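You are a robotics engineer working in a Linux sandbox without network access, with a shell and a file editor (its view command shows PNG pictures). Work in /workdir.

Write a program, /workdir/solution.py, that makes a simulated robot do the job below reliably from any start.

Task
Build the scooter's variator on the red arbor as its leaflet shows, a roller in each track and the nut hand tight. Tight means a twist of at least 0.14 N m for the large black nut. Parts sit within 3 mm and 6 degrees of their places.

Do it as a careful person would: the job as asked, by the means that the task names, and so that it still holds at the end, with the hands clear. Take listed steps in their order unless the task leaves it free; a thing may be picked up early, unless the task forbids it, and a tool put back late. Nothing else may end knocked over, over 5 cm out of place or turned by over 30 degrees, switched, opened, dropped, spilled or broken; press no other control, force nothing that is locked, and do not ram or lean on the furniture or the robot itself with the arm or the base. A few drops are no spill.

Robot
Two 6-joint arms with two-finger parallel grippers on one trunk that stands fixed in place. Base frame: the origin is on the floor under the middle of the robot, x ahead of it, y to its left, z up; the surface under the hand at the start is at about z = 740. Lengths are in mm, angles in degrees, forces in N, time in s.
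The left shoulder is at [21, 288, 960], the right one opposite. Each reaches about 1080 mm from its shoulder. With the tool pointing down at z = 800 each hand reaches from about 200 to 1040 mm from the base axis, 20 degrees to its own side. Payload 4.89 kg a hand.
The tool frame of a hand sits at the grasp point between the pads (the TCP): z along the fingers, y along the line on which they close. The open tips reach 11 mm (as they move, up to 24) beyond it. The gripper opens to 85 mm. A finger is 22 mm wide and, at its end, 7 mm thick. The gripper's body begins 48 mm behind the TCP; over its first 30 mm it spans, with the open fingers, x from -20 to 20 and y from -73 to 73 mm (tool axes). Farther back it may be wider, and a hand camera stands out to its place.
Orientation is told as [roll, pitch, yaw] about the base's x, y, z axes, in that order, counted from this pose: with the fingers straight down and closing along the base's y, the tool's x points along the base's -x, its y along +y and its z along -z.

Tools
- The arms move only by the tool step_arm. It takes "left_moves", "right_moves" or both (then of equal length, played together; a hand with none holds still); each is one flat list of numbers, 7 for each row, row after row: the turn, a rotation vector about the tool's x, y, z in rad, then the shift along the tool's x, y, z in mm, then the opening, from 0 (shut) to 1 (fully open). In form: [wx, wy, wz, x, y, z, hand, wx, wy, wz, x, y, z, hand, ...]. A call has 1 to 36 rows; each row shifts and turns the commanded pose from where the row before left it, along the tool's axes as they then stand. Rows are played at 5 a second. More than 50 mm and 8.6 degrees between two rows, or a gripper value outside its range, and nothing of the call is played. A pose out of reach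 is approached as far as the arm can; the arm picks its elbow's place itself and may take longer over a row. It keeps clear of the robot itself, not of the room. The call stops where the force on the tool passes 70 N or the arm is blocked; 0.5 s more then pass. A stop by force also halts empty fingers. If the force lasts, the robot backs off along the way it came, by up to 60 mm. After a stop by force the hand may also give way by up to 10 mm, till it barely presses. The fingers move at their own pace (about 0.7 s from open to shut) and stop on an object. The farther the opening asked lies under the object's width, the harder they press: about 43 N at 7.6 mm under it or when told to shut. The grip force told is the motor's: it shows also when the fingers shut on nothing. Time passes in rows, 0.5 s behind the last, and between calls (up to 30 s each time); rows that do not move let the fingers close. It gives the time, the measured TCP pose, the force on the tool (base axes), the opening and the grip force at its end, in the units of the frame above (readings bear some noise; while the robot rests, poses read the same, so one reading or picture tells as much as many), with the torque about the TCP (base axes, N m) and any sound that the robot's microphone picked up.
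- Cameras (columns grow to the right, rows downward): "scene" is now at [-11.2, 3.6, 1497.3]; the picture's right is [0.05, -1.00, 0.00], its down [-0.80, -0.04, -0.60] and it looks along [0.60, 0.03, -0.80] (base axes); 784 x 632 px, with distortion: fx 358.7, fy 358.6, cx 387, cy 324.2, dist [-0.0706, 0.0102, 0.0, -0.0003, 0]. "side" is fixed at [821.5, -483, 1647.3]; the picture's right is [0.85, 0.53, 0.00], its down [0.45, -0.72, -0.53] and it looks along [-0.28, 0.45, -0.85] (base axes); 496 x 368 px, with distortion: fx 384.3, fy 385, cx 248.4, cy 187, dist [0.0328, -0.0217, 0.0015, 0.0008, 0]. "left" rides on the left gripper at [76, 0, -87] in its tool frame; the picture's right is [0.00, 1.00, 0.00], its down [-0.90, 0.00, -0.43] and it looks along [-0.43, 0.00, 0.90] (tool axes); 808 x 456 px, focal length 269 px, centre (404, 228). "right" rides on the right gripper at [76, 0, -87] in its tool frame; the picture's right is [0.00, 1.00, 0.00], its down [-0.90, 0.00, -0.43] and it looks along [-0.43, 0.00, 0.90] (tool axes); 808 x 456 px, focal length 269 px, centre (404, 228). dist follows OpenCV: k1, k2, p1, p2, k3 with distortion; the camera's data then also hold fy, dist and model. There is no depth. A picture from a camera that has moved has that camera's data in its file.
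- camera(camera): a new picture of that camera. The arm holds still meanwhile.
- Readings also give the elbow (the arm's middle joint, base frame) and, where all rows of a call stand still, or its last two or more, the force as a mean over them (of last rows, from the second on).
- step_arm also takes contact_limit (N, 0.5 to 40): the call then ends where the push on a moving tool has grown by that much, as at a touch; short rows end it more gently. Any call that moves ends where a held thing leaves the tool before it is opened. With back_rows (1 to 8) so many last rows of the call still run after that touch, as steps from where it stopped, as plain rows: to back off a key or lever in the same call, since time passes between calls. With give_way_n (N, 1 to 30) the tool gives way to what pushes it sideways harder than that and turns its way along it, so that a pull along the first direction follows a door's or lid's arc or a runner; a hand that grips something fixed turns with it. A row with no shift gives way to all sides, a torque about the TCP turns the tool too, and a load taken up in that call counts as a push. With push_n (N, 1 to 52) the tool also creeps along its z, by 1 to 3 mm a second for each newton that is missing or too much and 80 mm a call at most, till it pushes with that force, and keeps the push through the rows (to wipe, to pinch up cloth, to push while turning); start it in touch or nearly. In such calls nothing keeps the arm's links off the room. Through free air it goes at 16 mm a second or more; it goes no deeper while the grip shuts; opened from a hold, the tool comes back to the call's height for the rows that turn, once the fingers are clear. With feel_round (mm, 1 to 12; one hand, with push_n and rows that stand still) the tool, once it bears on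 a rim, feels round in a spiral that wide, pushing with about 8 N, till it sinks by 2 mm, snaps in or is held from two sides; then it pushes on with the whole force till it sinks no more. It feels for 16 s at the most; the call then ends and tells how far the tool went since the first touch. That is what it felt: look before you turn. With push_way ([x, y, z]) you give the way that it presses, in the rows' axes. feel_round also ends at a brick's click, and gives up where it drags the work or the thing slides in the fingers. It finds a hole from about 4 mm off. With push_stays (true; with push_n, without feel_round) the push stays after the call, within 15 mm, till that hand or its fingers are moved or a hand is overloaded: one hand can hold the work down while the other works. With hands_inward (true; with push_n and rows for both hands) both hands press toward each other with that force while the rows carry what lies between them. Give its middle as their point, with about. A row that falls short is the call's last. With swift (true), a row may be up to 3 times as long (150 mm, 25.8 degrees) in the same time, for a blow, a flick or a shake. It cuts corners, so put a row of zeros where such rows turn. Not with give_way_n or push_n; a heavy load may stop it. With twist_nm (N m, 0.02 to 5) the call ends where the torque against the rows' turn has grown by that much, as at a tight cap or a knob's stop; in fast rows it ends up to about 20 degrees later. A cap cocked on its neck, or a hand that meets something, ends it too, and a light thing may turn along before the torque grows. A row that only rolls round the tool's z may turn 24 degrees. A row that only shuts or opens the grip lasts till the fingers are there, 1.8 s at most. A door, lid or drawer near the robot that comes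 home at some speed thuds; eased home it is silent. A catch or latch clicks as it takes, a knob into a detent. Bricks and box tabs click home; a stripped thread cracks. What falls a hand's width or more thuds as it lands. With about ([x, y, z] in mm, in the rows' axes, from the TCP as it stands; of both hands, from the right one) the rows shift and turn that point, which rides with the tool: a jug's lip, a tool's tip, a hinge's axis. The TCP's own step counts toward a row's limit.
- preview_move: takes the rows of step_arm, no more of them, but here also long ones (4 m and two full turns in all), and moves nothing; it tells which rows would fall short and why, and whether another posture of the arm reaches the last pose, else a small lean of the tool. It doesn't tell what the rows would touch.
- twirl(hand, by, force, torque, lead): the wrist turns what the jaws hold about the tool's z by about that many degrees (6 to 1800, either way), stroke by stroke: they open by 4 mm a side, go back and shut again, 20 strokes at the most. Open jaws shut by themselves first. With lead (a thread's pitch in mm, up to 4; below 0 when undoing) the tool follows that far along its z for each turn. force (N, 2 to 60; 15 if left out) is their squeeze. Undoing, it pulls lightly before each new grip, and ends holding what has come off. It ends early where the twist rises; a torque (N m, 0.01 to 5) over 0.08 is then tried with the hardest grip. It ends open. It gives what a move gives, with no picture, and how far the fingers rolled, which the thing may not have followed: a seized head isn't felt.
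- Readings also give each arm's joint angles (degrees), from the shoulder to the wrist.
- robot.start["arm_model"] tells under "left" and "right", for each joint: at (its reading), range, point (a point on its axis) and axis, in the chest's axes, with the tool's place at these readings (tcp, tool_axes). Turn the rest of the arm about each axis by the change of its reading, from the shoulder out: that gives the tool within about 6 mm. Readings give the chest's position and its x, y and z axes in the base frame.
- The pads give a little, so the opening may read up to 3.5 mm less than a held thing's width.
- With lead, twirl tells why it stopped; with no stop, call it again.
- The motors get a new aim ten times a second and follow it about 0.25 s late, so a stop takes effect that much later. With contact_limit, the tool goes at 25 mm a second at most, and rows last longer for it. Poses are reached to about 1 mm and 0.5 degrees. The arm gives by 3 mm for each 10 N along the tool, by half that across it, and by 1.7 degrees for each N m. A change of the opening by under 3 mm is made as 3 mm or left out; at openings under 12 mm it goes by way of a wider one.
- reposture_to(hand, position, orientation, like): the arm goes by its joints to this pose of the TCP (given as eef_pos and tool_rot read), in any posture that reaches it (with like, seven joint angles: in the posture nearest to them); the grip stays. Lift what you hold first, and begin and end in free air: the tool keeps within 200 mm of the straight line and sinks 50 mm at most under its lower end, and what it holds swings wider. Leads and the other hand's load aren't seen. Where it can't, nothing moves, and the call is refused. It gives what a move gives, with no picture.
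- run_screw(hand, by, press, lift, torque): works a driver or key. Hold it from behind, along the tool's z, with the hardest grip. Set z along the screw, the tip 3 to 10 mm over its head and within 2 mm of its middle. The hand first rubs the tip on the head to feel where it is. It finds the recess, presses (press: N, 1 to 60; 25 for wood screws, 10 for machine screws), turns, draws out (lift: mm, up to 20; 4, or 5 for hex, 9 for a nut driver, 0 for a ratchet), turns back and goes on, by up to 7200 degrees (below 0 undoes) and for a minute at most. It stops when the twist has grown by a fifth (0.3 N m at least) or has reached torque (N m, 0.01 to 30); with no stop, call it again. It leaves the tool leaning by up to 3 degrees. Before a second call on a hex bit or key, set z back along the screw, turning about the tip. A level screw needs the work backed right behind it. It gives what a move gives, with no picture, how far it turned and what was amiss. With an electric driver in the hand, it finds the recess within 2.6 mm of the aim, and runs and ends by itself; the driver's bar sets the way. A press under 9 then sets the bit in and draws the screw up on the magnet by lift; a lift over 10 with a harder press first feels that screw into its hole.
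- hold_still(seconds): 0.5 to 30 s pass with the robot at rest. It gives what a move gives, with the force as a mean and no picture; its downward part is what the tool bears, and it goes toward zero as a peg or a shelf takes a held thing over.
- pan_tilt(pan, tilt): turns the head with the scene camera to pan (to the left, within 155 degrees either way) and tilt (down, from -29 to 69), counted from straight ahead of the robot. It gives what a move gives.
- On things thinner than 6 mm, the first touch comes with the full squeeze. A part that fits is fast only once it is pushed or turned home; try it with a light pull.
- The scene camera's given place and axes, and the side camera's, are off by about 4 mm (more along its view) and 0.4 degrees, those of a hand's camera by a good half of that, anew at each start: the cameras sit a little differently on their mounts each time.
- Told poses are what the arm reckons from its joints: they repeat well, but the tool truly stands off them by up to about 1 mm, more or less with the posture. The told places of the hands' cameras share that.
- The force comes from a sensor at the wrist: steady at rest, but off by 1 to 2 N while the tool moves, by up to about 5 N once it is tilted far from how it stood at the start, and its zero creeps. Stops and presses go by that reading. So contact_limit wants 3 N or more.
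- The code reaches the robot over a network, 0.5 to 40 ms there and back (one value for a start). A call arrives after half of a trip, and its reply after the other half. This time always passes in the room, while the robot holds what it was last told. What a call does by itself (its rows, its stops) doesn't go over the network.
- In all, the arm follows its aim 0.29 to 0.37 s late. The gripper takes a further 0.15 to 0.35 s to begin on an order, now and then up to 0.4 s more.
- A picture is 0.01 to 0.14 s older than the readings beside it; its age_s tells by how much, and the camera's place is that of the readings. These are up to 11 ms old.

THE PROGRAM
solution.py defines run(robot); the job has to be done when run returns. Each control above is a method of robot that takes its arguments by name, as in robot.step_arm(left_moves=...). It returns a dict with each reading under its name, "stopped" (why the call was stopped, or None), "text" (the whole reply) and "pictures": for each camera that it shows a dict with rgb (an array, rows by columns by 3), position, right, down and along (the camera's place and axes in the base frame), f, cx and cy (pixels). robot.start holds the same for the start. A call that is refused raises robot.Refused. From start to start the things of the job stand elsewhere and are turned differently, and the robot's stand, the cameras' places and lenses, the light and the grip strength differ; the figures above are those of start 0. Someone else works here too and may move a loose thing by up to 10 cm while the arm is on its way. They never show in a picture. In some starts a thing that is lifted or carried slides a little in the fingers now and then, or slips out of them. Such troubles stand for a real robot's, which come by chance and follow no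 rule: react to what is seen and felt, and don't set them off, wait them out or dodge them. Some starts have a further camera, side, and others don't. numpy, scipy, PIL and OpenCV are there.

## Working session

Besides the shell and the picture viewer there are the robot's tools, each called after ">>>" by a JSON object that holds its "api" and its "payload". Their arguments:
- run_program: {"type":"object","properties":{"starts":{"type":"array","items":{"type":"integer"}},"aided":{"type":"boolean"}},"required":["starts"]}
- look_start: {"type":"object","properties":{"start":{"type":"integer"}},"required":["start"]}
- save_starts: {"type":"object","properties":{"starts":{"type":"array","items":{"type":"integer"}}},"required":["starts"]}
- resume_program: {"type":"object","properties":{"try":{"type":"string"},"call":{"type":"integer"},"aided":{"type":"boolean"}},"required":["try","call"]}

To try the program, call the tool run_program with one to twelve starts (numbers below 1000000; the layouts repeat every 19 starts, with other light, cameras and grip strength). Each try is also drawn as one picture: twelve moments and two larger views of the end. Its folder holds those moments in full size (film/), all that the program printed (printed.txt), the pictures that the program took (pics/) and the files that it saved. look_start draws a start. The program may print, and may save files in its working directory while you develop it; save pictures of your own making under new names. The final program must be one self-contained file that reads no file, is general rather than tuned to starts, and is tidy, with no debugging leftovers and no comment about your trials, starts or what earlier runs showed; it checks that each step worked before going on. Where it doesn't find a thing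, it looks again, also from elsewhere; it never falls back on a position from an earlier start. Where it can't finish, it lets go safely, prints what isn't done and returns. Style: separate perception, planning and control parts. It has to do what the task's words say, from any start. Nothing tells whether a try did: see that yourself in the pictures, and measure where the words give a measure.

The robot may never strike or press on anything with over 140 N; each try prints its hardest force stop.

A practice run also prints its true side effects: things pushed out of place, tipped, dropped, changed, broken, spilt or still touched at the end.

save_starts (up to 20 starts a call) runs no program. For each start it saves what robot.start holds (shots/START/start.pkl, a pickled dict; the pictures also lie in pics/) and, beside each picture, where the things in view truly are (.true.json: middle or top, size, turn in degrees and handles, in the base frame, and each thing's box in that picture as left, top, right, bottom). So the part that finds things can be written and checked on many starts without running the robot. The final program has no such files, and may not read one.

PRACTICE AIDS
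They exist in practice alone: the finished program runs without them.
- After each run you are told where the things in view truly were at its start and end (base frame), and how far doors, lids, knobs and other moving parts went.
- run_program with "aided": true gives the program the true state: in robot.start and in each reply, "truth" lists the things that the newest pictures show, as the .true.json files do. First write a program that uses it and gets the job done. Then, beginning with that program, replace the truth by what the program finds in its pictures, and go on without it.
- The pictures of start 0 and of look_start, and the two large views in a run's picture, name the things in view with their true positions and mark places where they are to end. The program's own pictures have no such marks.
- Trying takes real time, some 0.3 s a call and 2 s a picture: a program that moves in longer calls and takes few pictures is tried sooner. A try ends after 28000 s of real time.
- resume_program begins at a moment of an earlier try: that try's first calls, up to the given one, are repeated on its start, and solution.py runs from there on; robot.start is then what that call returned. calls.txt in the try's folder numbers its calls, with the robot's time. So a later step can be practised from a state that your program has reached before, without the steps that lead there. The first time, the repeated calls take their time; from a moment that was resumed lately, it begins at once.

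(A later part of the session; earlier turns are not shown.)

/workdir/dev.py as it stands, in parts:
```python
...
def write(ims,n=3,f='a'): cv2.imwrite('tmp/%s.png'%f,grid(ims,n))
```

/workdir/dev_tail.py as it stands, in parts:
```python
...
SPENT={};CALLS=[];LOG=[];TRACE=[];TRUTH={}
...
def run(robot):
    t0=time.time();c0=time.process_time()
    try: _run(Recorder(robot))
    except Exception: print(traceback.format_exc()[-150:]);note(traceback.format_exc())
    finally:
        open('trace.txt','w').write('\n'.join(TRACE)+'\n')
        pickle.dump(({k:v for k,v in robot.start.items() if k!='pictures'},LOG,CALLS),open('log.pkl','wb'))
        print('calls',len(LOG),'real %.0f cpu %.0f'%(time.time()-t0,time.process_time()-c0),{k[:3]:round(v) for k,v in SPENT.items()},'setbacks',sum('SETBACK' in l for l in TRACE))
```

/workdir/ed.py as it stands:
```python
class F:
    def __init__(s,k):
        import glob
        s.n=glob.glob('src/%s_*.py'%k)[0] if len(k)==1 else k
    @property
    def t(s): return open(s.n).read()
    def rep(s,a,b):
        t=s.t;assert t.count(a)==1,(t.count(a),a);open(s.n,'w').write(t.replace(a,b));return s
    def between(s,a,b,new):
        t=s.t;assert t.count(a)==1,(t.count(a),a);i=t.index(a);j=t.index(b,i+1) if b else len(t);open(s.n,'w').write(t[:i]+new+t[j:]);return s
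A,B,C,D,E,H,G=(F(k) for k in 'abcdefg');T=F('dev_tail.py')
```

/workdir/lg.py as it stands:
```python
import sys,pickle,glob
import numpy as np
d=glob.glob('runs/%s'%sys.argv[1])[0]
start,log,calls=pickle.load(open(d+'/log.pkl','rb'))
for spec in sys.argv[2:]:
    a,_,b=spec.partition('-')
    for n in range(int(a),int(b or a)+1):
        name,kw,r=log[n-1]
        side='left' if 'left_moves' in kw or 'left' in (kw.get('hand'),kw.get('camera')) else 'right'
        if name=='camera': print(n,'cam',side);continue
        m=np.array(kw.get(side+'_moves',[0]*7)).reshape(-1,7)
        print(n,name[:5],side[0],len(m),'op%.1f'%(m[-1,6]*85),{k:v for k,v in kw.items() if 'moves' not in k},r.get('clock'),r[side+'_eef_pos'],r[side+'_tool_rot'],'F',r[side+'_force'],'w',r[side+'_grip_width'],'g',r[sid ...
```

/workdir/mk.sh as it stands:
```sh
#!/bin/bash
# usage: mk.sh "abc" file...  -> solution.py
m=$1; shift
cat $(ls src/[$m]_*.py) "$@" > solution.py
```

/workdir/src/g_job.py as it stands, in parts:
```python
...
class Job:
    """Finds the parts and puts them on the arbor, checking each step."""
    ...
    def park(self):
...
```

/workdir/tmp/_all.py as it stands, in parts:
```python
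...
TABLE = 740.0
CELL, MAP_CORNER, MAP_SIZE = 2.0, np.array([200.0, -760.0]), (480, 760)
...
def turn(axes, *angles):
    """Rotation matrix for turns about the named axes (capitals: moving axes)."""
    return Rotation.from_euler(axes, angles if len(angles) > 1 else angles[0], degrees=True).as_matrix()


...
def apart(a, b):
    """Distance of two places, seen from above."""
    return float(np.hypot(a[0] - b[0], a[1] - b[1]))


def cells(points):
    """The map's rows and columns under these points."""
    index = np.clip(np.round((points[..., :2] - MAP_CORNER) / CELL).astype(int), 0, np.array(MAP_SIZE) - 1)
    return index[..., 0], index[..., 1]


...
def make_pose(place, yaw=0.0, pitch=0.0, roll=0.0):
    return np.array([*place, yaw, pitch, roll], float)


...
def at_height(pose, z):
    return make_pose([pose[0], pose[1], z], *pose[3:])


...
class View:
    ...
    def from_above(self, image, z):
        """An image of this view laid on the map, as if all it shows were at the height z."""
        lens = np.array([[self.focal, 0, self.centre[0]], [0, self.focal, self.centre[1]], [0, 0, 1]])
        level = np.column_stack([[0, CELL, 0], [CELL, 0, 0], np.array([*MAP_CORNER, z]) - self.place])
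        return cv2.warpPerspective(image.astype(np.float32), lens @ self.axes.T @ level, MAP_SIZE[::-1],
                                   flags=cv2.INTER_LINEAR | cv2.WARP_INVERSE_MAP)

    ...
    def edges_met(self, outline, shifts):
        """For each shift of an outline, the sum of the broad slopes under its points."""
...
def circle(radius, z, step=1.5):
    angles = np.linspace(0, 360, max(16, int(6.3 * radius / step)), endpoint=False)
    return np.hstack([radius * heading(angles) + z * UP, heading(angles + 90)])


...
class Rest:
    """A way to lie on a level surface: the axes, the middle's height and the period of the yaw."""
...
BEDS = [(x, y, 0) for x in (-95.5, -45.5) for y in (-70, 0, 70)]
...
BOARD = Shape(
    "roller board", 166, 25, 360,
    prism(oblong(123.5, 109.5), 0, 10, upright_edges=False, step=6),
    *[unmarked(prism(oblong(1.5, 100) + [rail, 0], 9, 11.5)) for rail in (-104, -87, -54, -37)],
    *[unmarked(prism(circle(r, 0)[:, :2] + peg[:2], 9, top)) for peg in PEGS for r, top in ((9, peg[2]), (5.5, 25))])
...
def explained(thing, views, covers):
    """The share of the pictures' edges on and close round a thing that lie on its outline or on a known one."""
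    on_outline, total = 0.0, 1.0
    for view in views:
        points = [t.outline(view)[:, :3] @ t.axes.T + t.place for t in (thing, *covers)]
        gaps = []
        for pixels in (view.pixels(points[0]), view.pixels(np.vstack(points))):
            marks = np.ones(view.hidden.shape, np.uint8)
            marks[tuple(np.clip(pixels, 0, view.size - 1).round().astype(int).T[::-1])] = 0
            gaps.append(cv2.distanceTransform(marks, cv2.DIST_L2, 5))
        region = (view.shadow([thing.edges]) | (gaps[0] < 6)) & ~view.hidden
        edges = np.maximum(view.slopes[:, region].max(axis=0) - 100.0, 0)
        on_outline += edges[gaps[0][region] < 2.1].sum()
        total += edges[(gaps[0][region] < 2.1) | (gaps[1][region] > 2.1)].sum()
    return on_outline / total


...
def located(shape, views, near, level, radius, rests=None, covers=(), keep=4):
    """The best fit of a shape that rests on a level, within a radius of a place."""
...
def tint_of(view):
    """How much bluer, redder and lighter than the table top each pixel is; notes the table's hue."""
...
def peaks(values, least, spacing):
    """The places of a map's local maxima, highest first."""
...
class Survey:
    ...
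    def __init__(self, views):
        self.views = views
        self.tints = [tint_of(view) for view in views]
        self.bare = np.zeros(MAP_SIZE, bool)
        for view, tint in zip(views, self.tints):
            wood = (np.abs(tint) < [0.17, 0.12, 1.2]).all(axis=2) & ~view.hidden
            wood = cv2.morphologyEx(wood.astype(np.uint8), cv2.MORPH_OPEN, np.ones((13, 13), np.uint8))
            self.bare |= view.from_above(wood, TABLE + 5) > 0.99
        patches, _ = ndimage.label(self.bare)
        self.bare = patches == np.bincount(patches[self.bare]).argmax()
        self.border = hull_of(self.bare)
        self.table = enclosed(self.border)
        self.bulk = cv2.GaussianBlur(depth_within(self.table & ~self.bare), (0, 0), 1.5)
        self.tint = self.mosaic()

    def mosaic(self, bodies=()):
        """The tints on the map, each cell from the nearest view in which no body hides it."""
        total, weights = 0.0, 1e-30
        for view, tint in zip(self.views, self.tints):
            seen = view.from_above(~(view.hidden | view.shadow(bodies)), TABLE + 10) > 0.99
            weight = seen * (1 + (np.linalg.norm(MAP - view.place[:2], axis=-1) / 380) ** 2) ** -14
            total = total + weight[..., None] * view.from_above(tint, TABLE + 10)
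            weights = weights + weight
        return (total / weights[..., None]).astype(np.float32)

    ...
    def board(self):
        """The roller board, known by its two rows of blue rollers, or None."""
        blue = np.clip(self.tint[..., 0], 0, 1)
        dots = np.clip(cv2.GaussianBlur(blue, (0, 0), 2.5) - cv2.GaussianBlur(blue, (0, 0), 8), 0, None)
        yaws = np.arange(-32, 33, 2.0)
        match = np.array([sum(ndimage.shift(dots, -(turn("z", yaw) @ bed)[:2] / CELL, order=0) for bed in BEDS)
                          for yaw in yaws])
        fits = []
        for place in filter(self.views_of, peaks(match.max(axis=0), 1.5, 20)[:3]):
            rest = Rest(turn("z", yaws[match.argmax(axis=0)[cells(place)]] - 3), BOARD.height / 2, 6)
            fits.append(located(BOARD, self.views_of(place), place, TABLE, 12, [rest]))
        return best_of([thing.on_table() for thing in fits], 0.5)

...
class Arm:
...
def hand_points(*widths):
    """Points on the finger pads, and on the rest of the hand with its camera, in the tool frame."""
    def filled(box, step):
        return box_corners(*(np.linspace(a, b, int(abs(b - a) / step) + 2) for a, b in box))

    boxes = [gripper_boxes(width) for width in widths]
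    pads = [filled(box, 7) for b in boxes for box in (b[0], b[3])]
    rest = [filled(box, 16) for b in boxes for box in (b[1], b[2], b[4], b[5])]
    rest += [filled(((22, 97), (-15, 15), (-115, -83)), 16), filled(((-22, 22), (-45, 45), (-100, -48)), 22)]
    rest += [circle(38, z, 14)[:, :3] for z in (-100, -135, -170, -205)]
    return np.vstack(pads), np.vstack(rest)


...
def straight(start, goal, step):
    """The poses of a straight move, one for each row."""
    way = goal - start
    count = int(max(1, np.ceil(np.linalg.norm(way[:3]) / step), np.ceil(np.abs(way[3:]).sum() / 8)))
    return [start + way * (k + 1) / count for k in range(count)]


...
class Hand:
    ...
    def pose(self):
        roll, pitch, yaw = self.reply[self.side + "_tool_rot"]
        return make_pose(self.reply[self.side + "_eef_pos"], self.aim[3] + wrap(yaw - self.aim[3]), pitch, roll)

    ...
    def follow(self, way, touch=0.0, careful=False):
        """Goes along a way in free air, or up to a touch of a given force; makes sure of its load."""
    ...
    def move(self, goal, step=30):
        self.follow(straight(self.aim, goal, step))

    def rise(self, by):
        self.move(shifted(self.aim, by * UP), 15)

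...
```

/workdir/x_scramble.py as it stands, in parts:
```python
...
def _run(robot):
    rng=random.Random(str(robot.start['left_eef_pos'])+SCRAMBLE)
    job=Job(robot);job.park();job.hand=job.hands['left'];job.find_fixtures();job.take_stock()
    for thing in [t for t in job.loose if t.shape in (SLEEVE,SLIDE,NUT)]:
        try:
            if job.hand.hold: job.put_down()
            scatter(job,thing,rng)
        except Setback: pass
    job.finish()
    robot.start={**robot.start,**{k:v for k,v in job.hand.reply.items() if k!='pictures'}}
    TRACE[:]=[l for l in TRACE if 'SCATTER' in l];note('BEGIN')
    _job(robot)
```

```bash
cd /workdir && cat src/b_views.py
```

```text
def box_corners(xs, ys, zs):
    return np.array(list(product(xs, ys, zs)), float)


def gripper_boxes(width):
    """The gripper as boxes in the tool frame: pads, their holders, knuckles, body."""
    inner, tip = width / 2, tip_reach(width)
    outer = 48 + 0.3 * width
    boxes = []
    for s in (-1, 1):
        boxes.append(((-11, 11), (s * inner, s * (inner + 7.5)), (tip - 38, tip)))
        boxes.append(((-14, 14), (s * (inner + 1), s * (inner + 24)), (tip - 62, tip - 30)))
        boxes.append(((-20, 20), (s * min(inner + 1, 22), s * outer), (-80, tip - 50)))
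    boxes.append(((-22, 22), (-38, 38), (-80, -58)))
    return boxes


# =============================================================================
# Perception: pictures
# =============================================================================

class View:
    """A picture of a hand camera, with the pose and opening of that hand."""

    def __init__(self, picture, pose, width, mount=np.zeros(6), wood_hue=0.0):
        self.picture = picture["rgb"]
        self.focal = picture["f"]
        self.centre = np.array([picture["cx"], picture["cy"]]) - 0.5
        self.size = np.array(self.picture.shape[1::-1])
        self.pose, self.width, self.wood_hue = pose, width, wood_hue
        self.told_place = np.array(picture["position"], float)
        self.told_axes = Rotation.from_matrix(
            np.column_stack([picture[k] for k in ("right", "down", "along")])).as_matrix()
        self.remount(mount)
        self.hidden = self.shadow(pose[:3] + box_corners(*box) @ tool_axes(pose).T for box in gripper_boxes(width))

    @property
    def rgb(self):
        return self.picture.astype(np.float32)

    def remount(self, mount):
        """Corrects the told camera by a shift and a turn in its own axes."""
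        self.place = self.told_place + self.told_axes @ mount[:3]
        self.axes = self.told_axes @ Rotation.from_rotvec(mount[3:], degrees=True).as_matrix()

    def pixels(self, points):
        q = (points - self.place) @ self.axes
        return q[..., :2] / np.maximum(q[..., 2:], 5.0) * self.focal + self.centre

    def from_above(self, image, z):
        """An image of this view laid on the map, as if all it shows were at the height z."""
        lens = np.array([[self.focal, 0, self.centre[0]], [0, self.focal, self.centre[1]], [0, 0, 1]])
        level = np.column_stack([[0, CELL, 0], [CELL, 0, 0], np.array([*MAP_CORNER, z]) - self.place])
        return cv2.warpPerspective(image.astype(np.float32), lens @ self.axes.T @ level, MAP_SIZE[::-1],
                                   flags=cv2.INTER_LINEAR | cv2.WARP_INVERSE_MAP)

    def scale(self, point):
        """Pixels per mm at a point."""
        return self.focal / max((point - self.place) @ self.axes[:, 2], 5.0)

    def shadow(self, bodies):
        """The pixels that convex bodies cover, each given by some of its points."""
        mask = np.zeros(self.picture.shape[:2], np.uint8)
        for points in bodies:
            cv2.fillConvexPoly(mask, cv2.convexHull(self.pixels(points).round().astype(np.int32)), 1)
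        return cv2.dilate(mask, np.ones((3, 3), np.uint8)).astype(bool)

    def shows(self, pixels, points=None):
        """Which pixels lie in the picture and beside the gripper, or their points in front of it."""
        inside = np.all((pixels > 3) & (pixels < self.size - 4), axis=-1)
        spot = np.clip(pixels, 0, self.size - 1).round().astype(int)
        clear = ~self.hidden[spot[..., 1], spot[..., 0]]
        if points is not None:
            x, y, z = np.moveaxis((points - self.pose[:3]) @ tool_axes(self.pose), -1, 0)
            clear |= (np.abs(y) < self.width / 2 - 1) & (np.abs(x) < 15) & (np.abs(z) < tip_reach(self.width))
        return inside & clear

    def colours(self, pixels, image=None):
        image = self.rgb if image is None else image
        grid = pixels.astype(np.float32).reshape(len(pixels), -1, 2)
        values = cv2.remap(image, grid, None, cv2.INTER_LINEAR, borderMode=cv2.BORDER_REPLICATE)
        return values.reshape(*pixels.shape[:-1], *image.shape[2:])

    @cached_property
    def hues(self):
        """How much bluer than the table each pixel is."""
        return np.log((self.rgb[..., 2] + 8) / (self.rgb[..., 0] + 8)) - np.float32(self.wood_hue)

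    @property
    @lru_cache(maxsize=6)
    def slopes(self):
        """How clearly each pixel lies on an edge, for twelve directions of its normal."""
        tone = np.log(cv2.GaussianBlur(self.rgb, (0, 0), 0.7) + 25)
        gx, gy = (cv2.Sobel(tone, cv2.CV_32F, *d) / 8 for d in ((1, 0), (0, 1)))
        xx, xy, yy = ((a * b).mean(axis=2) for a, b in ((gx, gx), (gx, gy), (gy, gy)))
        power = xx + yy + 1e-9
        noise = max(6 * float(np.median(power[~self.hidden])), 0.02 ** 2)
        clear = power / (power + noise) * power / cv2.dilate(power, np.ones((3, 3), np.uint8))
        return np.stack([(255 * clear * ((c * c * xx + 2 * c * s * xy + s * s * yy) / power) ** 3).astype(np.uint8)
                         for c, s, _ in heading(np.arange(12) * 15.0).astype(np.float32)])

    @property
    @lru_cache(maxsize=6)
    def broad_slopes(self):
        """The slopes, widened for a coarse search."""
        cross = cv2.getStructuringElement(cv2.MORPH_CROSS, (3, 3))
        return np.stack([cv2.GaussianBlur(cv2.dilate(s, cross), (3, 3), 0.6) for s in self.slopes])

    def edges_met(self, outline, shifts):
        """For each shift of an outline, the sum of the broad slopes under its points."""
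        points = ((outline[:, :3] - self.place) @ self.axes).astype(np.float32).T
        x, y, z = points[:, None] + (shifts @ self.axes).astype(np.float32).T[..., None]
        zoom = np.float32(self.focal) / np.maximum(z, 5)
        columns, rows = (np.clip(v * zoom + np.float32(centre + 0.5), 0, int(size) - 1).astype(np.int32)
                         for v, centre, size in zip((x, y), self.centre, self.size))
        channels = slope_channels(in_picture(self, outline)[1]).astype(np.int32)
        return self.broad_slopes.take((channels * int(self.size[1]) + rows) * int(self.size[0]) + columns).sum(axis=1)


# =============================================================================
# Perception: fitting outlines to the edges in pictures
# =============================================================================

def line(a, b, step=1.5):
    """Points along a straight edge, each with its tangent."""
    a, b = np.array(a, float), np.array(b, float)
    count = max(1, int(np.linalg.norm(b - a) / step))
    points = a + (np.arange(count)[:, None] + 0.5) / count * (b - a)
    return np.hstack([points, np.tile(unit(b - a), (count, 1))])


def loop(corners, z, step=1.5):
    return np.vstack([line([*a, z], [*b, z], step) for a, b in zip(corners, np.roll(corners, -1, axis=0))])


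def circle(radius, z, step=1.5):
    angles = np.linspace(0, 360, max(16, int(6.3 * radius / step)), endpoint=False)
    return np.hstack([radius * heading(angles) + z * UP, heading(angles + 90)])


def carried(outline, axes, place=0.0):
    return np.hstack([outline[:, :3] @ axes.T + place, outline[:, 3:] @ axes.T])


def in_picture(view, outline):
    """The pixels of an outline, and its normals there."""
    pixels = view.pixels(outline[:, :3])
    along = unit(view.pixels(outline[:, :3] + 0.2 * outline[:, 3:]) - pixels)
    return pixels, along[:, ::-1] * [1, -1]


def slope_channels(normals):
    return np.round(np.degrees(np.arctan2(normals[:, 1], normals[:, 0])) / 15).astype(int) % 12


def edge_support(view, outline):
    """For each point of an outline, how clearly the picture has an edge there (0 to 1)."""
    pixels, normals = in_picture(view, outline)
    near = pixels[:, None] + np.array([-0.6, 0, 0.6])[:, None] * normals[:, None]
    spot = np.clip(near, 0, view.size - 1).round().astype(int)
    return view.slopes[slope_channels(normals)[:, None], spot[..., 1], spot[..., 0]].max(axis=1) / 255


def nearest_edges(view, outline, reach):
    """Looks across an outline for the picture's edges: their pixels, normals and weights."""
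    pixels, normals = in_picture(view, outline)
    steps = np.arange(-reach - 1.5, reach + 1.6, 0.5)
    across = pixels[:, None] + steps[:, None] * normals[:, None]
    along = (normals[:, ::-1] * [1, -1])[:, None]
    profile = view.colours(np.stack([across + k * along for k in (-1, 0, 1)], axis=1)).mean(axis=1)
    rise = ndimage.gaussian_filter1d(profile, 1.3, axis=1, order=1, mode="nearest")
    strength = np.linalg.norm(rise, axis=2) / (profile.mean(axis=(1, 2))[:, None] + 25)
    middle = strength[:, 1:-1]
    peaks = (middle >= strength[:, :-2]) & (middle > strength[:, 2:])
    merit = peaks * middle / (middle + 0.03) * np.exp(-0.5 * (steps[1:-1] / (0.7 * reach)) ** 2)
    best = merit.argmax(axis=1) + 1
    rows = np.arange(len(best))
    before, peak, after = (strength[rows, best + k] for k in (-1, 0, 1))
    fine = np.clip(0.5 * (before - after) / np.minimum(before - 2 * peak + after, -1e-9), -1, 1)
    weights = (merit.max(axis=1) > 0) * peak ** 2 / (peak ** 2 + 0.025 ** 2)
    return pixels + (steps[best] + 0.5 * fine)[:, None] * normals, normals, weights


def fit_outlines(tracks, start, spread, reaches=(4, 2.5, 1.5, 1.5)):
    """Finds the parameters at which outlines lie on the edges of their pictures.

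    tracks(p) lists (view, placed) for what is visible at the parameters p, where placed(q)
    gives that outline at parameters q.  spread tells how far each may stray from its start.
    """
    start, spread = np.array(start, float), np.array(spread, float)
    p = start.copy()
    for reach in reaches:
        found = [(view, placed, nearest_edges(view, placed(p), reach))
                 for view, placed in tracks(p) if len(placed(p))]
        if not found:
            break
        weights = np.concatenate([edges[2] for _, _, edges in found])

        def gaps(q):
            return np.concatenate([((view.pixels(placed(q)[:, :3]) - spots) * normals).sum(axis=1)
                                   for view, placed, (spots, normals, _) in found])

        for _ in range(4):
            gap = gaps(p)
            slope = np.column_stack([(gaps(p + 0.01 * e) - gap) / 0.01 for e in np.eye(len(p))])
            trust = weights / (1 + (gap / (0.25 * reach)) ** 2)
            p = p - np.linalg.solve(slope.T @ (trust[:, None] * slope) + np.diag(spread ** -2),
                                    slope.T @ (trust * gap) + (p - start) / spread ** 2)
    return p
```

```bash
cd /workdir && cat > tmp/e.py <<'EOF'
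from ed import *
D.rep('''        self.tints = [tint_of(view) for view in views]
''','')
D.rep('''        for view, tint in zip(views, self.tints):
            wood = (np.abs(tint) < [0.17, 0.12, 1.2])''','''        for view in views:
            wood = (np.abs(tint_of(view)) < [0.17, 0.12, 1.2])''')
D.rep("for view, tint in zip(self.views, self.tints):","for view in self.views:")
D.rep("view.from_above(tint, TABLE + 10)","view.from_above(tint_of(view), TABLE + 10)")
D.between("        yaws = np.arange(-32, 33, 2.0)","            fits.append(located(BOARD",'''        match, yaws = np.zeros(MAP_SIZE, np.float32), np.zeros(MAP_SIZE, np.float32)
        for yaw in range(-32, 33, 2):
            own = sum(ndimage.shift(dots, -(turn("z", yaw) @ bed)[:2] / CELL, order=0) for bed in BEDS)
            yaws[own > match] = yaw
            match = np.maximum(match, own)
        fits = []
        for place in filter(self.views_of, peaks(match, 1.5, 20)[:3]):
            rest = Rest(turn("z", yaws[cells(place)] - 3), BOARD.height / 2, 6)
''')
B.rep('''the sum of the broad slopes under its points."""
''','''the sum of the broad slopes under its points."""
        if len(shifts) * len(outline) > 100000:
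            return np.concatenate([self.edges_met(outline, some) for some in np.array_split(shifts, 2)])
''')
t=B.t.replace('maxsize=6','maxsize=4');open(B.n,'w').write(t)
EOF
PYTHONPATH=. python3 tmp/e.py; time python3 t48.py
```

```text
start                  now 10 peak 10 ['3364']
import                 now 93 peak 93 ['49920']
log                    now 105 peak 105 ['62872']
views                  now 126 peak 126 ['81276']
survey                 now 135 peak 175 ['88568']
arbor                  now 190 peak 190 ['143508']
board                  now 209 peak 209 ['163300']
large                  now 209 peak 209 ['163308']
spots                  now 218 peak 218 ['171804']
fallen                 now 220 peak 220 ['173776']
recognised             now 249 peak 249 ['204088']
propped                now 249 peak 249 ['204088']
read_stack             now 260 peak 260 ['215228']
stray_on_stack         now 260 peak 260 ['215228']
real	1m30.346s
user	1m13.512s
sys	0m0.791s
```

```bash
cd /workdir && cat > tmp/e.py <<'EOF'
from ed import *
T.rep("{k[:3]:round(v) for k,v in SPENT.items()},","'MB',__import__('resource').getrusage(0).ru_maxrss//1024,")
X=F('x_scramble.py')
X.rep("    TRACE[:]=","    del job;TRACE[:]=")
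EOF
PYTHONPATH=. python3 tmp/e.py; for r in runs/042_start15[0-4]; do echo $r; grep -E "SCATTER|SETBACK|survey_table" $r/trace.txt | cut -c1-100; done
```

```text
runs/042_start150
#162 SCATTER <piece [662.8, -80.1, 761.8] y-54.5 l0.0 s0.76>
#176 SCATTER <sleeve [593.5, -29.0, 767.7] y-57.8 l0.1 s0.53>
#191 SCATTER <piece [783.3, 93.1, 750.6] y159.3 l0.2 s0.87>
#208 SCATTER <piece [833.1, -38.0, 750.7] y-155.2 l0.2 s0.62>
#224 SCATTER <nut [484.9, -185.5, 748.1] y-149.6 l3.0 s0.61>
#227 survey_table []
#405 SETBACK the fingers did not get hold of the drive sleeve
#421 SETBACK the fingers did not get hold of the drive sleeve
runs/042_start151
#168 SCATTER <piece [775.8, -119.1, 761.1] y29.6 l0.2 s0.40>
#183 SCATTER <piece [456.6, 39.1, 750.3] y34.0 l0.2 s0.54>
#199 SCATTER <sleeve [709.2, 4.6, 770.8] y109.9 l0.4 s0.59>
#215 SCATTER <piece [803.9, 73.9, 749.5] y94.0 l0.2 s0.80>
#229 SCATTER <nut [453.7, -297.8, 748.2] y-8.4 l0.3 s0.64>
#232 survey_table []
#418 SETBACK a part has slipped out of the fingers
#446 survey_table []
#605 SETBACK a part has slipped out of the fingers
#633 survey_table []
#1045 SETBACK a part has slipped out of the fingers
#1045 survey_table []
runs/042_start152
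#168 SCATTER <sleeve [679.1, -162.6, 767.1] y8.4 l0.2 s0.54>
#182 SCATTER <piece [718.1, -368.9, 760.5] y-111.5 l0.1 s0.58>
#199 SCATTER <piece [691.4, -124.2, 750.5] y-16.0 l0.0 s0.84>
#213 SCATTER <nut [491.0, -79.2, 747.7] y112.8 l0.1 s0.70>
#230 SCATTER <piece [642.2, -359.8, 761.1] y140.4 l0.1 s0.75>
#234 survey_table []
runs/042_start153
#163 SCATTER <sleeve [499.2, -349.8, 757.2] y90.2 l0.5 s0.55>
#180 SCATTER <piece [592.9, -19.4, 760.1] y167.1 l0.3 s0.61>
#196 SCATTER <piece [503.9, -290.2, 750.5] y-154.9 l0.1 s0.61>
#210 SCATTER <piece [430.0, 40.3, 750.2] y149.6 l0.1 s0.70>
#225 SCATTER <nut [813.2, -415.2, 747.4] y153.3 l0.3 s0.68>
#229 survey_table []
runs/042_start154
#159 SCATTER <nut [566.2, -272.5, 764.2] y157.2 l38.7 s0.58>
#173 SCATTER <piece [435.3, -298.6, 750.8] y97.5 l0.3 s0.85>
#187 SCATTER <piece [558.2, -18.0, 766.5] y-160.9 l0.2 s0.76>
#205 SCATTER <piece [730.8, 26.4, 750.1] y-85.0 l0.3 s0.66>
#227 SCATTER <sleeve [536.4, -254.3, 769.0] y-138.5 l0.3 s0.66>
#232 survey_table []
```

```bash
cd /workdir && awk -F'[# ]' '$2>=390 && $2<=452' runs/042_start150/trace.txt | cut -c1-200; grep find_fixtures runs/042_start150/trace.txt | cut -c1-150; python3 lg.py 042_start150 400-404 | cut -c1-200
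```

```text
#394   examine [[592.7, -29.0, 764.7]] -> <sleeve [593.6, -29.0, 765.0] y0.0 l0.0 s0.81 ~ve sleeve[0.6, -0.0, -0.0] y10 t0> 
#394 pick [{r [593.6, -29.0, 785.9, 18.1, 0.0] w23/37 c0.0 f0}]
#403   feel_down [785.9] -> 13.3 [593.3, -28.5, 799.2, 18.3, -0.3, 0.1] F[-0.5, 0.1, 1.1] w36.3
#405 SETBACK the fingers did not get hold of the drive sleeve
#412   examine [[593.6, -29.0, 765.0]] -> <sleeve [593.3, -29.2, 764.8] y-4.3 l0.0 s0.78 ~ve sleeve[0.3, -0.2, -0.2] y10 t0> 
#412 pick [{r [593.3, -29.2, 785.8, -3.3, 0.0] w23/37 c0.0 f0}]
#419   feel_down [785.8] -> 13.4 [592.7, -28.2, 799.2, -3.3, -0.3, 0.3] F[-1.1, -0.2, 0.4] w37.1
#421 SETBACK the fingers did not get hold of the drive sleeve
#428   examine [[593.3, -29.2, 764.8]] -> <sleeve [593.6, -29.0, 765.0] y-0.0 l0.1 s0.80 ~ve sleeve[0.6, 0.0, 0.0] y10 t0> 
#428 pick [{r [586.8, -31.0, 784.7, 16.7, -20.0] w23/37 c0.8 f0}]
#435   feel_down [784.7] -> -0.0 [587.4, -31.2, 784.7, 17.1, -19.8, 0.2] F[-0.7, -0.1, 0.2] w36.7
#436   pinch [22.8] -> True 
#438   in_fingers  -> <sleeve [593.7, -28.9, 765.1] y32.1 l0.1 s0.66 ~ve sleeve[0.7, 0.1, 0.1] y10 t0> w23.8 in tool [0.5, 0.2, 20.9]
#439 put_down [0]
#441   feel_down [770.8] -> 4.2 [516.8, 95.7, 775.0, 37.5, -19.7, 0.2] F[-0.5, -0.5, 0.3] w23.8
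#450   examine [[437.9, -1.8, 756.8]] -> <face [438.0, -1.4, 756.7] y-3.3 l0.1 s0.88 ~lley face[1.0, 0.6, -0.3] y40 t0> 
#450 pick [{r [437.9, -1.4, 791.4, 30.0, -0.1] w30/44 c0.0 f0}]
#284   find_fixtures  -> None [<arbor [645.2, -19.1, 811.0] y4.3 l0.0 s0.77> <arbor [645.7, -18.9, 811.5] y5.2 l0.0 s0.72> <board [719.1, -241.4, 752.
400 step_ r 1 op36.8 {} 713.3 [594.2, -29.2, 827.9] [0.0, 0.2, 18.3] F [0.1, -0.3, -0.6] w 36.3 g 0.1  
401 step_ r 1 op36.8 {} 714.1 [593.3, -29.1, 828.0] [0.0, 0.2, 18.3] F [-0.4, 0.0, -0.7] w 36.3 g 0.0  
402 step_ r 15 op36.8 {'contact_limit': 4.5} 717.2 [593.2, -28.8, 799.5] [0.0, 0.0, 18.3] F [-0.1, 0.1, 0.4] w 36.3 g 0.1 stopped in row 13 (right hand): the force on the tool changed by as much as wa
403 step_ r 5 op36.8 {'contact_limit': 7.0} 718.3 [593.3, -28.5, 799.2] [0.1, -0.3, 18.3] F [-0.5, 0.1, 1.1] w 36.3 g 0.0 stopped in row 3 (right hand): the force on the tool changed by as much as was
404 step_ r 3 op36.8 {} 719.5 [593.2, -28.5, 799.2] [0.1, -0.3, 18.3] F [-0.5, -0.4, 0.8] w 36.3 g 0.0  
```

```bash
cd /workdir && cat > x_probe.py <<'EOF'

def _run(robot):
    job=Job(robot);job.hand=job.hands['left'];job.park();h=job.hands['right']
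    tip=np.array([626.0,-59.7,882.3]);h.opening=37
    h.move(make_pose(tip+[0,0,60]))
    for y in (0,20,35,50,-35,-50,65):
        o=[]
        for x in (-75,-62,-50,-40,-30,30,45,60,80,100,115):
            if abs(y)>20 and x>80 or y==65 and abs(x)>50: continue
            p=make_pose([tip[0]+x,tip[1]-y,tip[2]-28])
            if apart(p,h.aim)>25:
                h.move(at_height(h.aim,tip[2]+35));h.move(at_height(p,tip[2]+35))
            h.move(p)
            h.follow(straight(h.aim,at_height(p,781),4),touch=4.5)
            o.append('%d:%d'%(x,tip[2]-h.pose[2]));h.move(p)
        print('y',y,*o)
    h.rise(80)
EOF
./mk.sh a-g dev_tail.py x_probe.py
```

```text
(no output)
```

>>> {"api": "run_program", "payload": {"starts": [153], "aided": true}}

```text
start 153: the program ran to its end; ended at 468 s after 221 calls; force stops 0; side effects: none; picture: runs/043_start153/film.png
truly, at the start (base frame, mm): vaned pulley face middle [519.0, 95.0, 757.0], turned 141.0 degrees; ribbed roller cup middle [579.0, 277.0, 760.0], turned 85.0 degrees; notched ramp plate middle [736.0, 134.0, 746.0], turned 85.0 degrees; starter gear middle [790.0, 310.0, 745.0], turned 46.0 degrees; wide copper shim middle [753.0, -231.0, 760.0], turned -90.0 degrees; steel drive sleeve middle [726.0, -125.0, 755.0], turned -52.0 degrees; gold washer middle [754.0, -334.0, 760.0], turned -90.0 degrees; blue roller weight middle [575.0, -237.0, 759.0], turned 0.0 degrees; blue roller weight middle [576.0, -307.0, 759.0], turned 0.0 degrees; blue roller weight middle [576.0, -377.0, 759.0], turned 0.0 degrees; blue roller weight middle [625.0, -237.0, 759.0], turned 0.0 degrees; blue roller weight middle [626.0, -307.0, 759.0], turned 0.0 degrees; blue roller weight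 middle [626.0, -377.0, 759.0], turned 0.0 degrees; cream slide piece middle [773.0, -39.0, 749.0], turned -3.0 degrees; cream slide piece middle [843.0, -331.0, 749.0], turned 145.0 degrees; cream slide piece middle [400.0, -243.0, 749.0], turned -91.0 degrees
truly, at the end (base frame, mm): vaned pulley face middle [519.0, 95.0, 757.0], turned 141.0 degrees; ribbed roller cup middle [579.0, 277.0, 760.0], turned 85.0 degrees; notched ramp plate middle [736.0, 134.0, 746.0], turned 85.0 degrees; starter gear middle [790.0, 310.0, 745.0], turned 46.0 degrees; wide copper shim middle [753.0, -231.0, 760.0], turned -90.0 degrees; steel drive sleeve middle [727.0, -125.0, 755.0], turned -52.0 degrees; gold washer middle [754.0, -334.0, 760.0], turned -90.0 degrees; blue roller weight middle [575.0, -237.0, 759.0], turned 0.0 degrees; blue roller weight middle [576.0, -307.0, 759.0], turned 0.0 degrees; blue roller weight middle [576.0, -377.0, 759.0], turned 0.0 degrees; blue roller weight middle [625.0, -237.0, 759.0], turned 0.0 degrees; blue roller weight middle [626.0, -307.0, 759.0], turned 0.0 degrees; blue roller weight middle [626.0, -377.0, 759.0], turned 0.0 degrees; cream slide piece middle [773.0, -39.0, 749.0], turned -3.0 degrees; cream slide piece middle [843.0, -331.0, 749.0], turned 145.0 degrees; cream slide piece middle [400.0, -243.0, 749.0], turned -91.0 degrees
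y 0 -75:101 -62:102 -50:83 -40:83 -30:83 30:101 45:103 60:92 80:83 100:102 115:102
y 20 -75:101 -62:102 -50:83 -40:83 -30:83 30:102 45:103 60:101 80:101 100:103 115:102
y 35 -75:102 -62:101 -50:101 -40:102 -30:101 30:102 45:102 60:101 80:90
y 50 -75:101 -62:102 -50:103 -40:103 -30:101 30:102 45:100 60:102 80:89
y -35 -75:102 -62:100 -50:101 -40:102 -30:103 30:102 45:103 60:103 80:101
y -50 -75:101 -62:103 -50:102 -40:102 -30:102 30:101 45:101 60:102 80:101
y 65 -50:102 -40:101 -30:101 30:103 45:101
calls 221 real 372 cpu 1 MB 102 setbacks 0
```

```bash
cd /workdir && cat > x_probe.py <<'EOF'

def _run(robot):
  job=Job(robot)
  for side,other,ys in (('right','left',(-25,-12,12,25,45,65,80,95,110,-65,-85)),('left','right',(-70,-45,45,70))):
    job.hand=job.hands[other];job.park();h=job.hands[side]
    tip=np.array([626.0,-59.7,882.3]);h.opening=15
    h.move(make_pose(tip+[0,0,60],180 if 0 else 0))
    for y in ys:
        o=[]
        for x in (62,72,82,92):
            p=make_pose([tip[0]+x,tip[1]-y,tip[2]-60])
            if apart(p,h.aim)>55:
                h.move(at_height(h.aim,tip[2]+35));h.move(at_height(p,tip[2]+35))
            h.move(p)
            h.follow(straight(h.aim,at_height(p,780),3),touch=3.5)
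            o.append('%d:%d'%(x,tip[2]-h.pose[2]));h.move(p)
        print('y',y,*o)
    h.rise(110)
EOF
./mk.sh a-g dev_tail.py x_probe.py; python3 - <<'EOF'
import cv2
a=cv2.imread('/workdir/start0/pics/000_scene.png');b=cv2.imread('/workdir/start0/pics/000_side.png')
import numpy as np
im=np.vstack([cv2.resize(a[150:400,150:650],None,fx=2,fy=2),cv2.resize(b,(1000,742))])
cv2.imwrite('/workdir/tmp/a.png',(255*(im/255.)**0.55).astype('uint8'))
EOF
```

```text
(no output)
```

View /workdir/tmp/a.png

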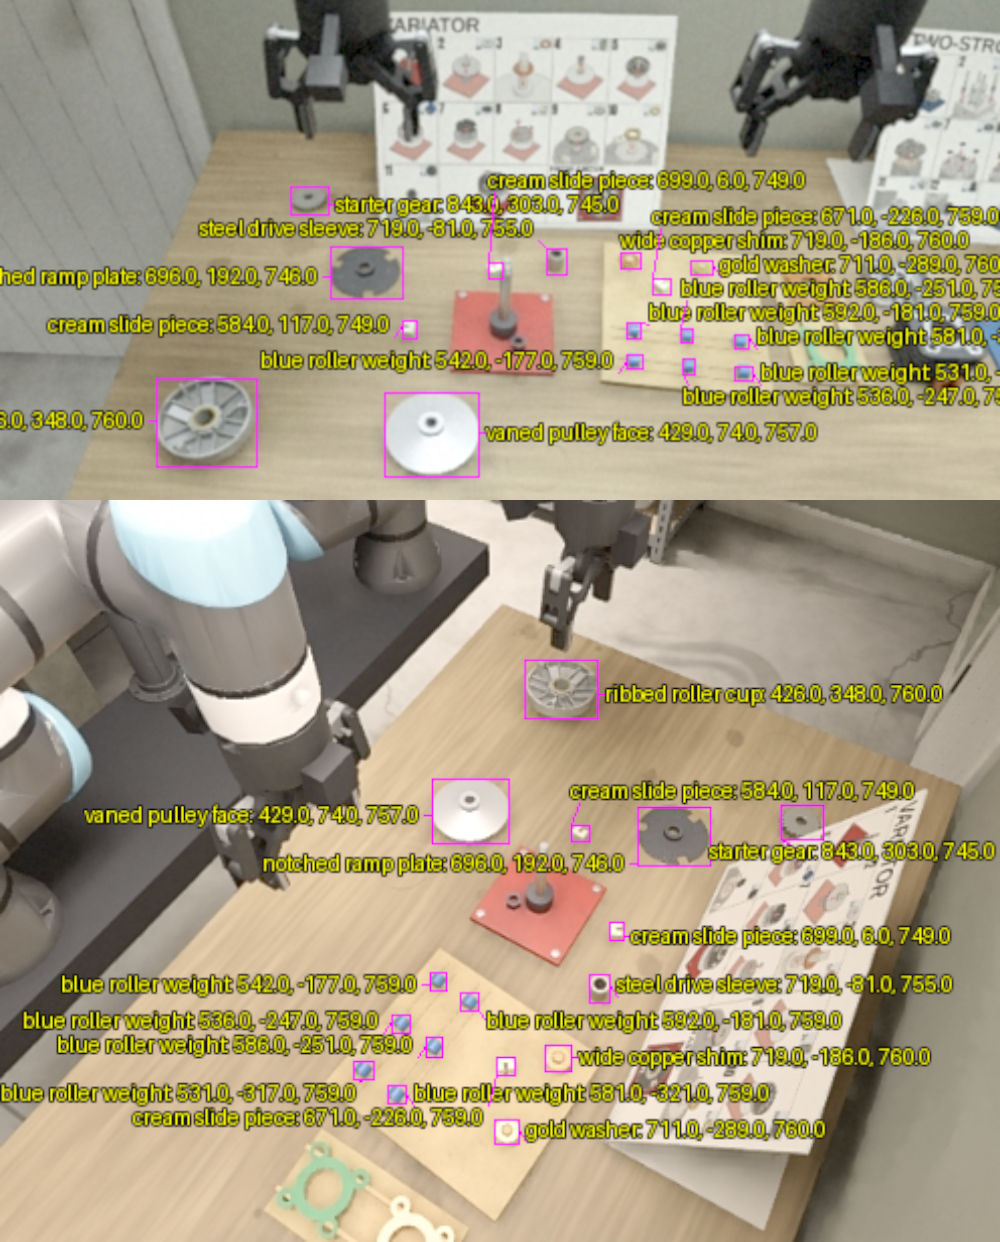

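```bash
cd /workdir && cat > tmp/e.py <<'EOF'
from ed import *
E.between("    rest += [filled(((22, 97)","    return np.vstack(pads)",'''    camera, plug, body = ((22, 97), (-15, 15), (-115, -83)), ((-50, -22), (-20, 20), (-125, -83)), \\
        ((-22, 22), (-45, 45), (-100, -48))
    rest += [filled(camera, 16), filled(plug, 16), filled(body, 22)]
    rest += [circle(38, z, 14)[:, :3] for z in (-100, -135, -170, -205)]
''')
E.rep('''    camera, plug, body = ((22, 97), (-15, 15), (-115, -83)), ((-50, -22), (-20, 20), (-125, -83)), \\
        ((-22, 22), (-45, 45), (-100, -48))
    rest += [filled(camera, 16), filled(plug, 16), filled(body, 22)]
''','''    rest += [filled(CAMERA_BOX, 16), filled(BACK_BOX, 16), filled(BODY_BOX, 22)]
''')
A2=F('b')
A2.rep('''
def box_corners(''','''
BODY_BOX = ((-22, 22), (-45, 45), (-100, -48))
CAMERA_BOX = ((22, 97), (-15, 15), (-115, -83))
BACK_BOX = ((-50, -22), (-20, 20), (-125, -83))


def box_corners(''')
EOF
PYTHONPATH=. python3 tmp/e.py; ./mk.sh a-g dev_tail.py x_scramble.py && python3 -c "import solution;print([len(x) for x in solution.hand_points(30)])"; rm -rf runs/0[01]* runs/02[0-5]*; du -sh runs
```

```text
[210, 516]
8.7G	runs
```

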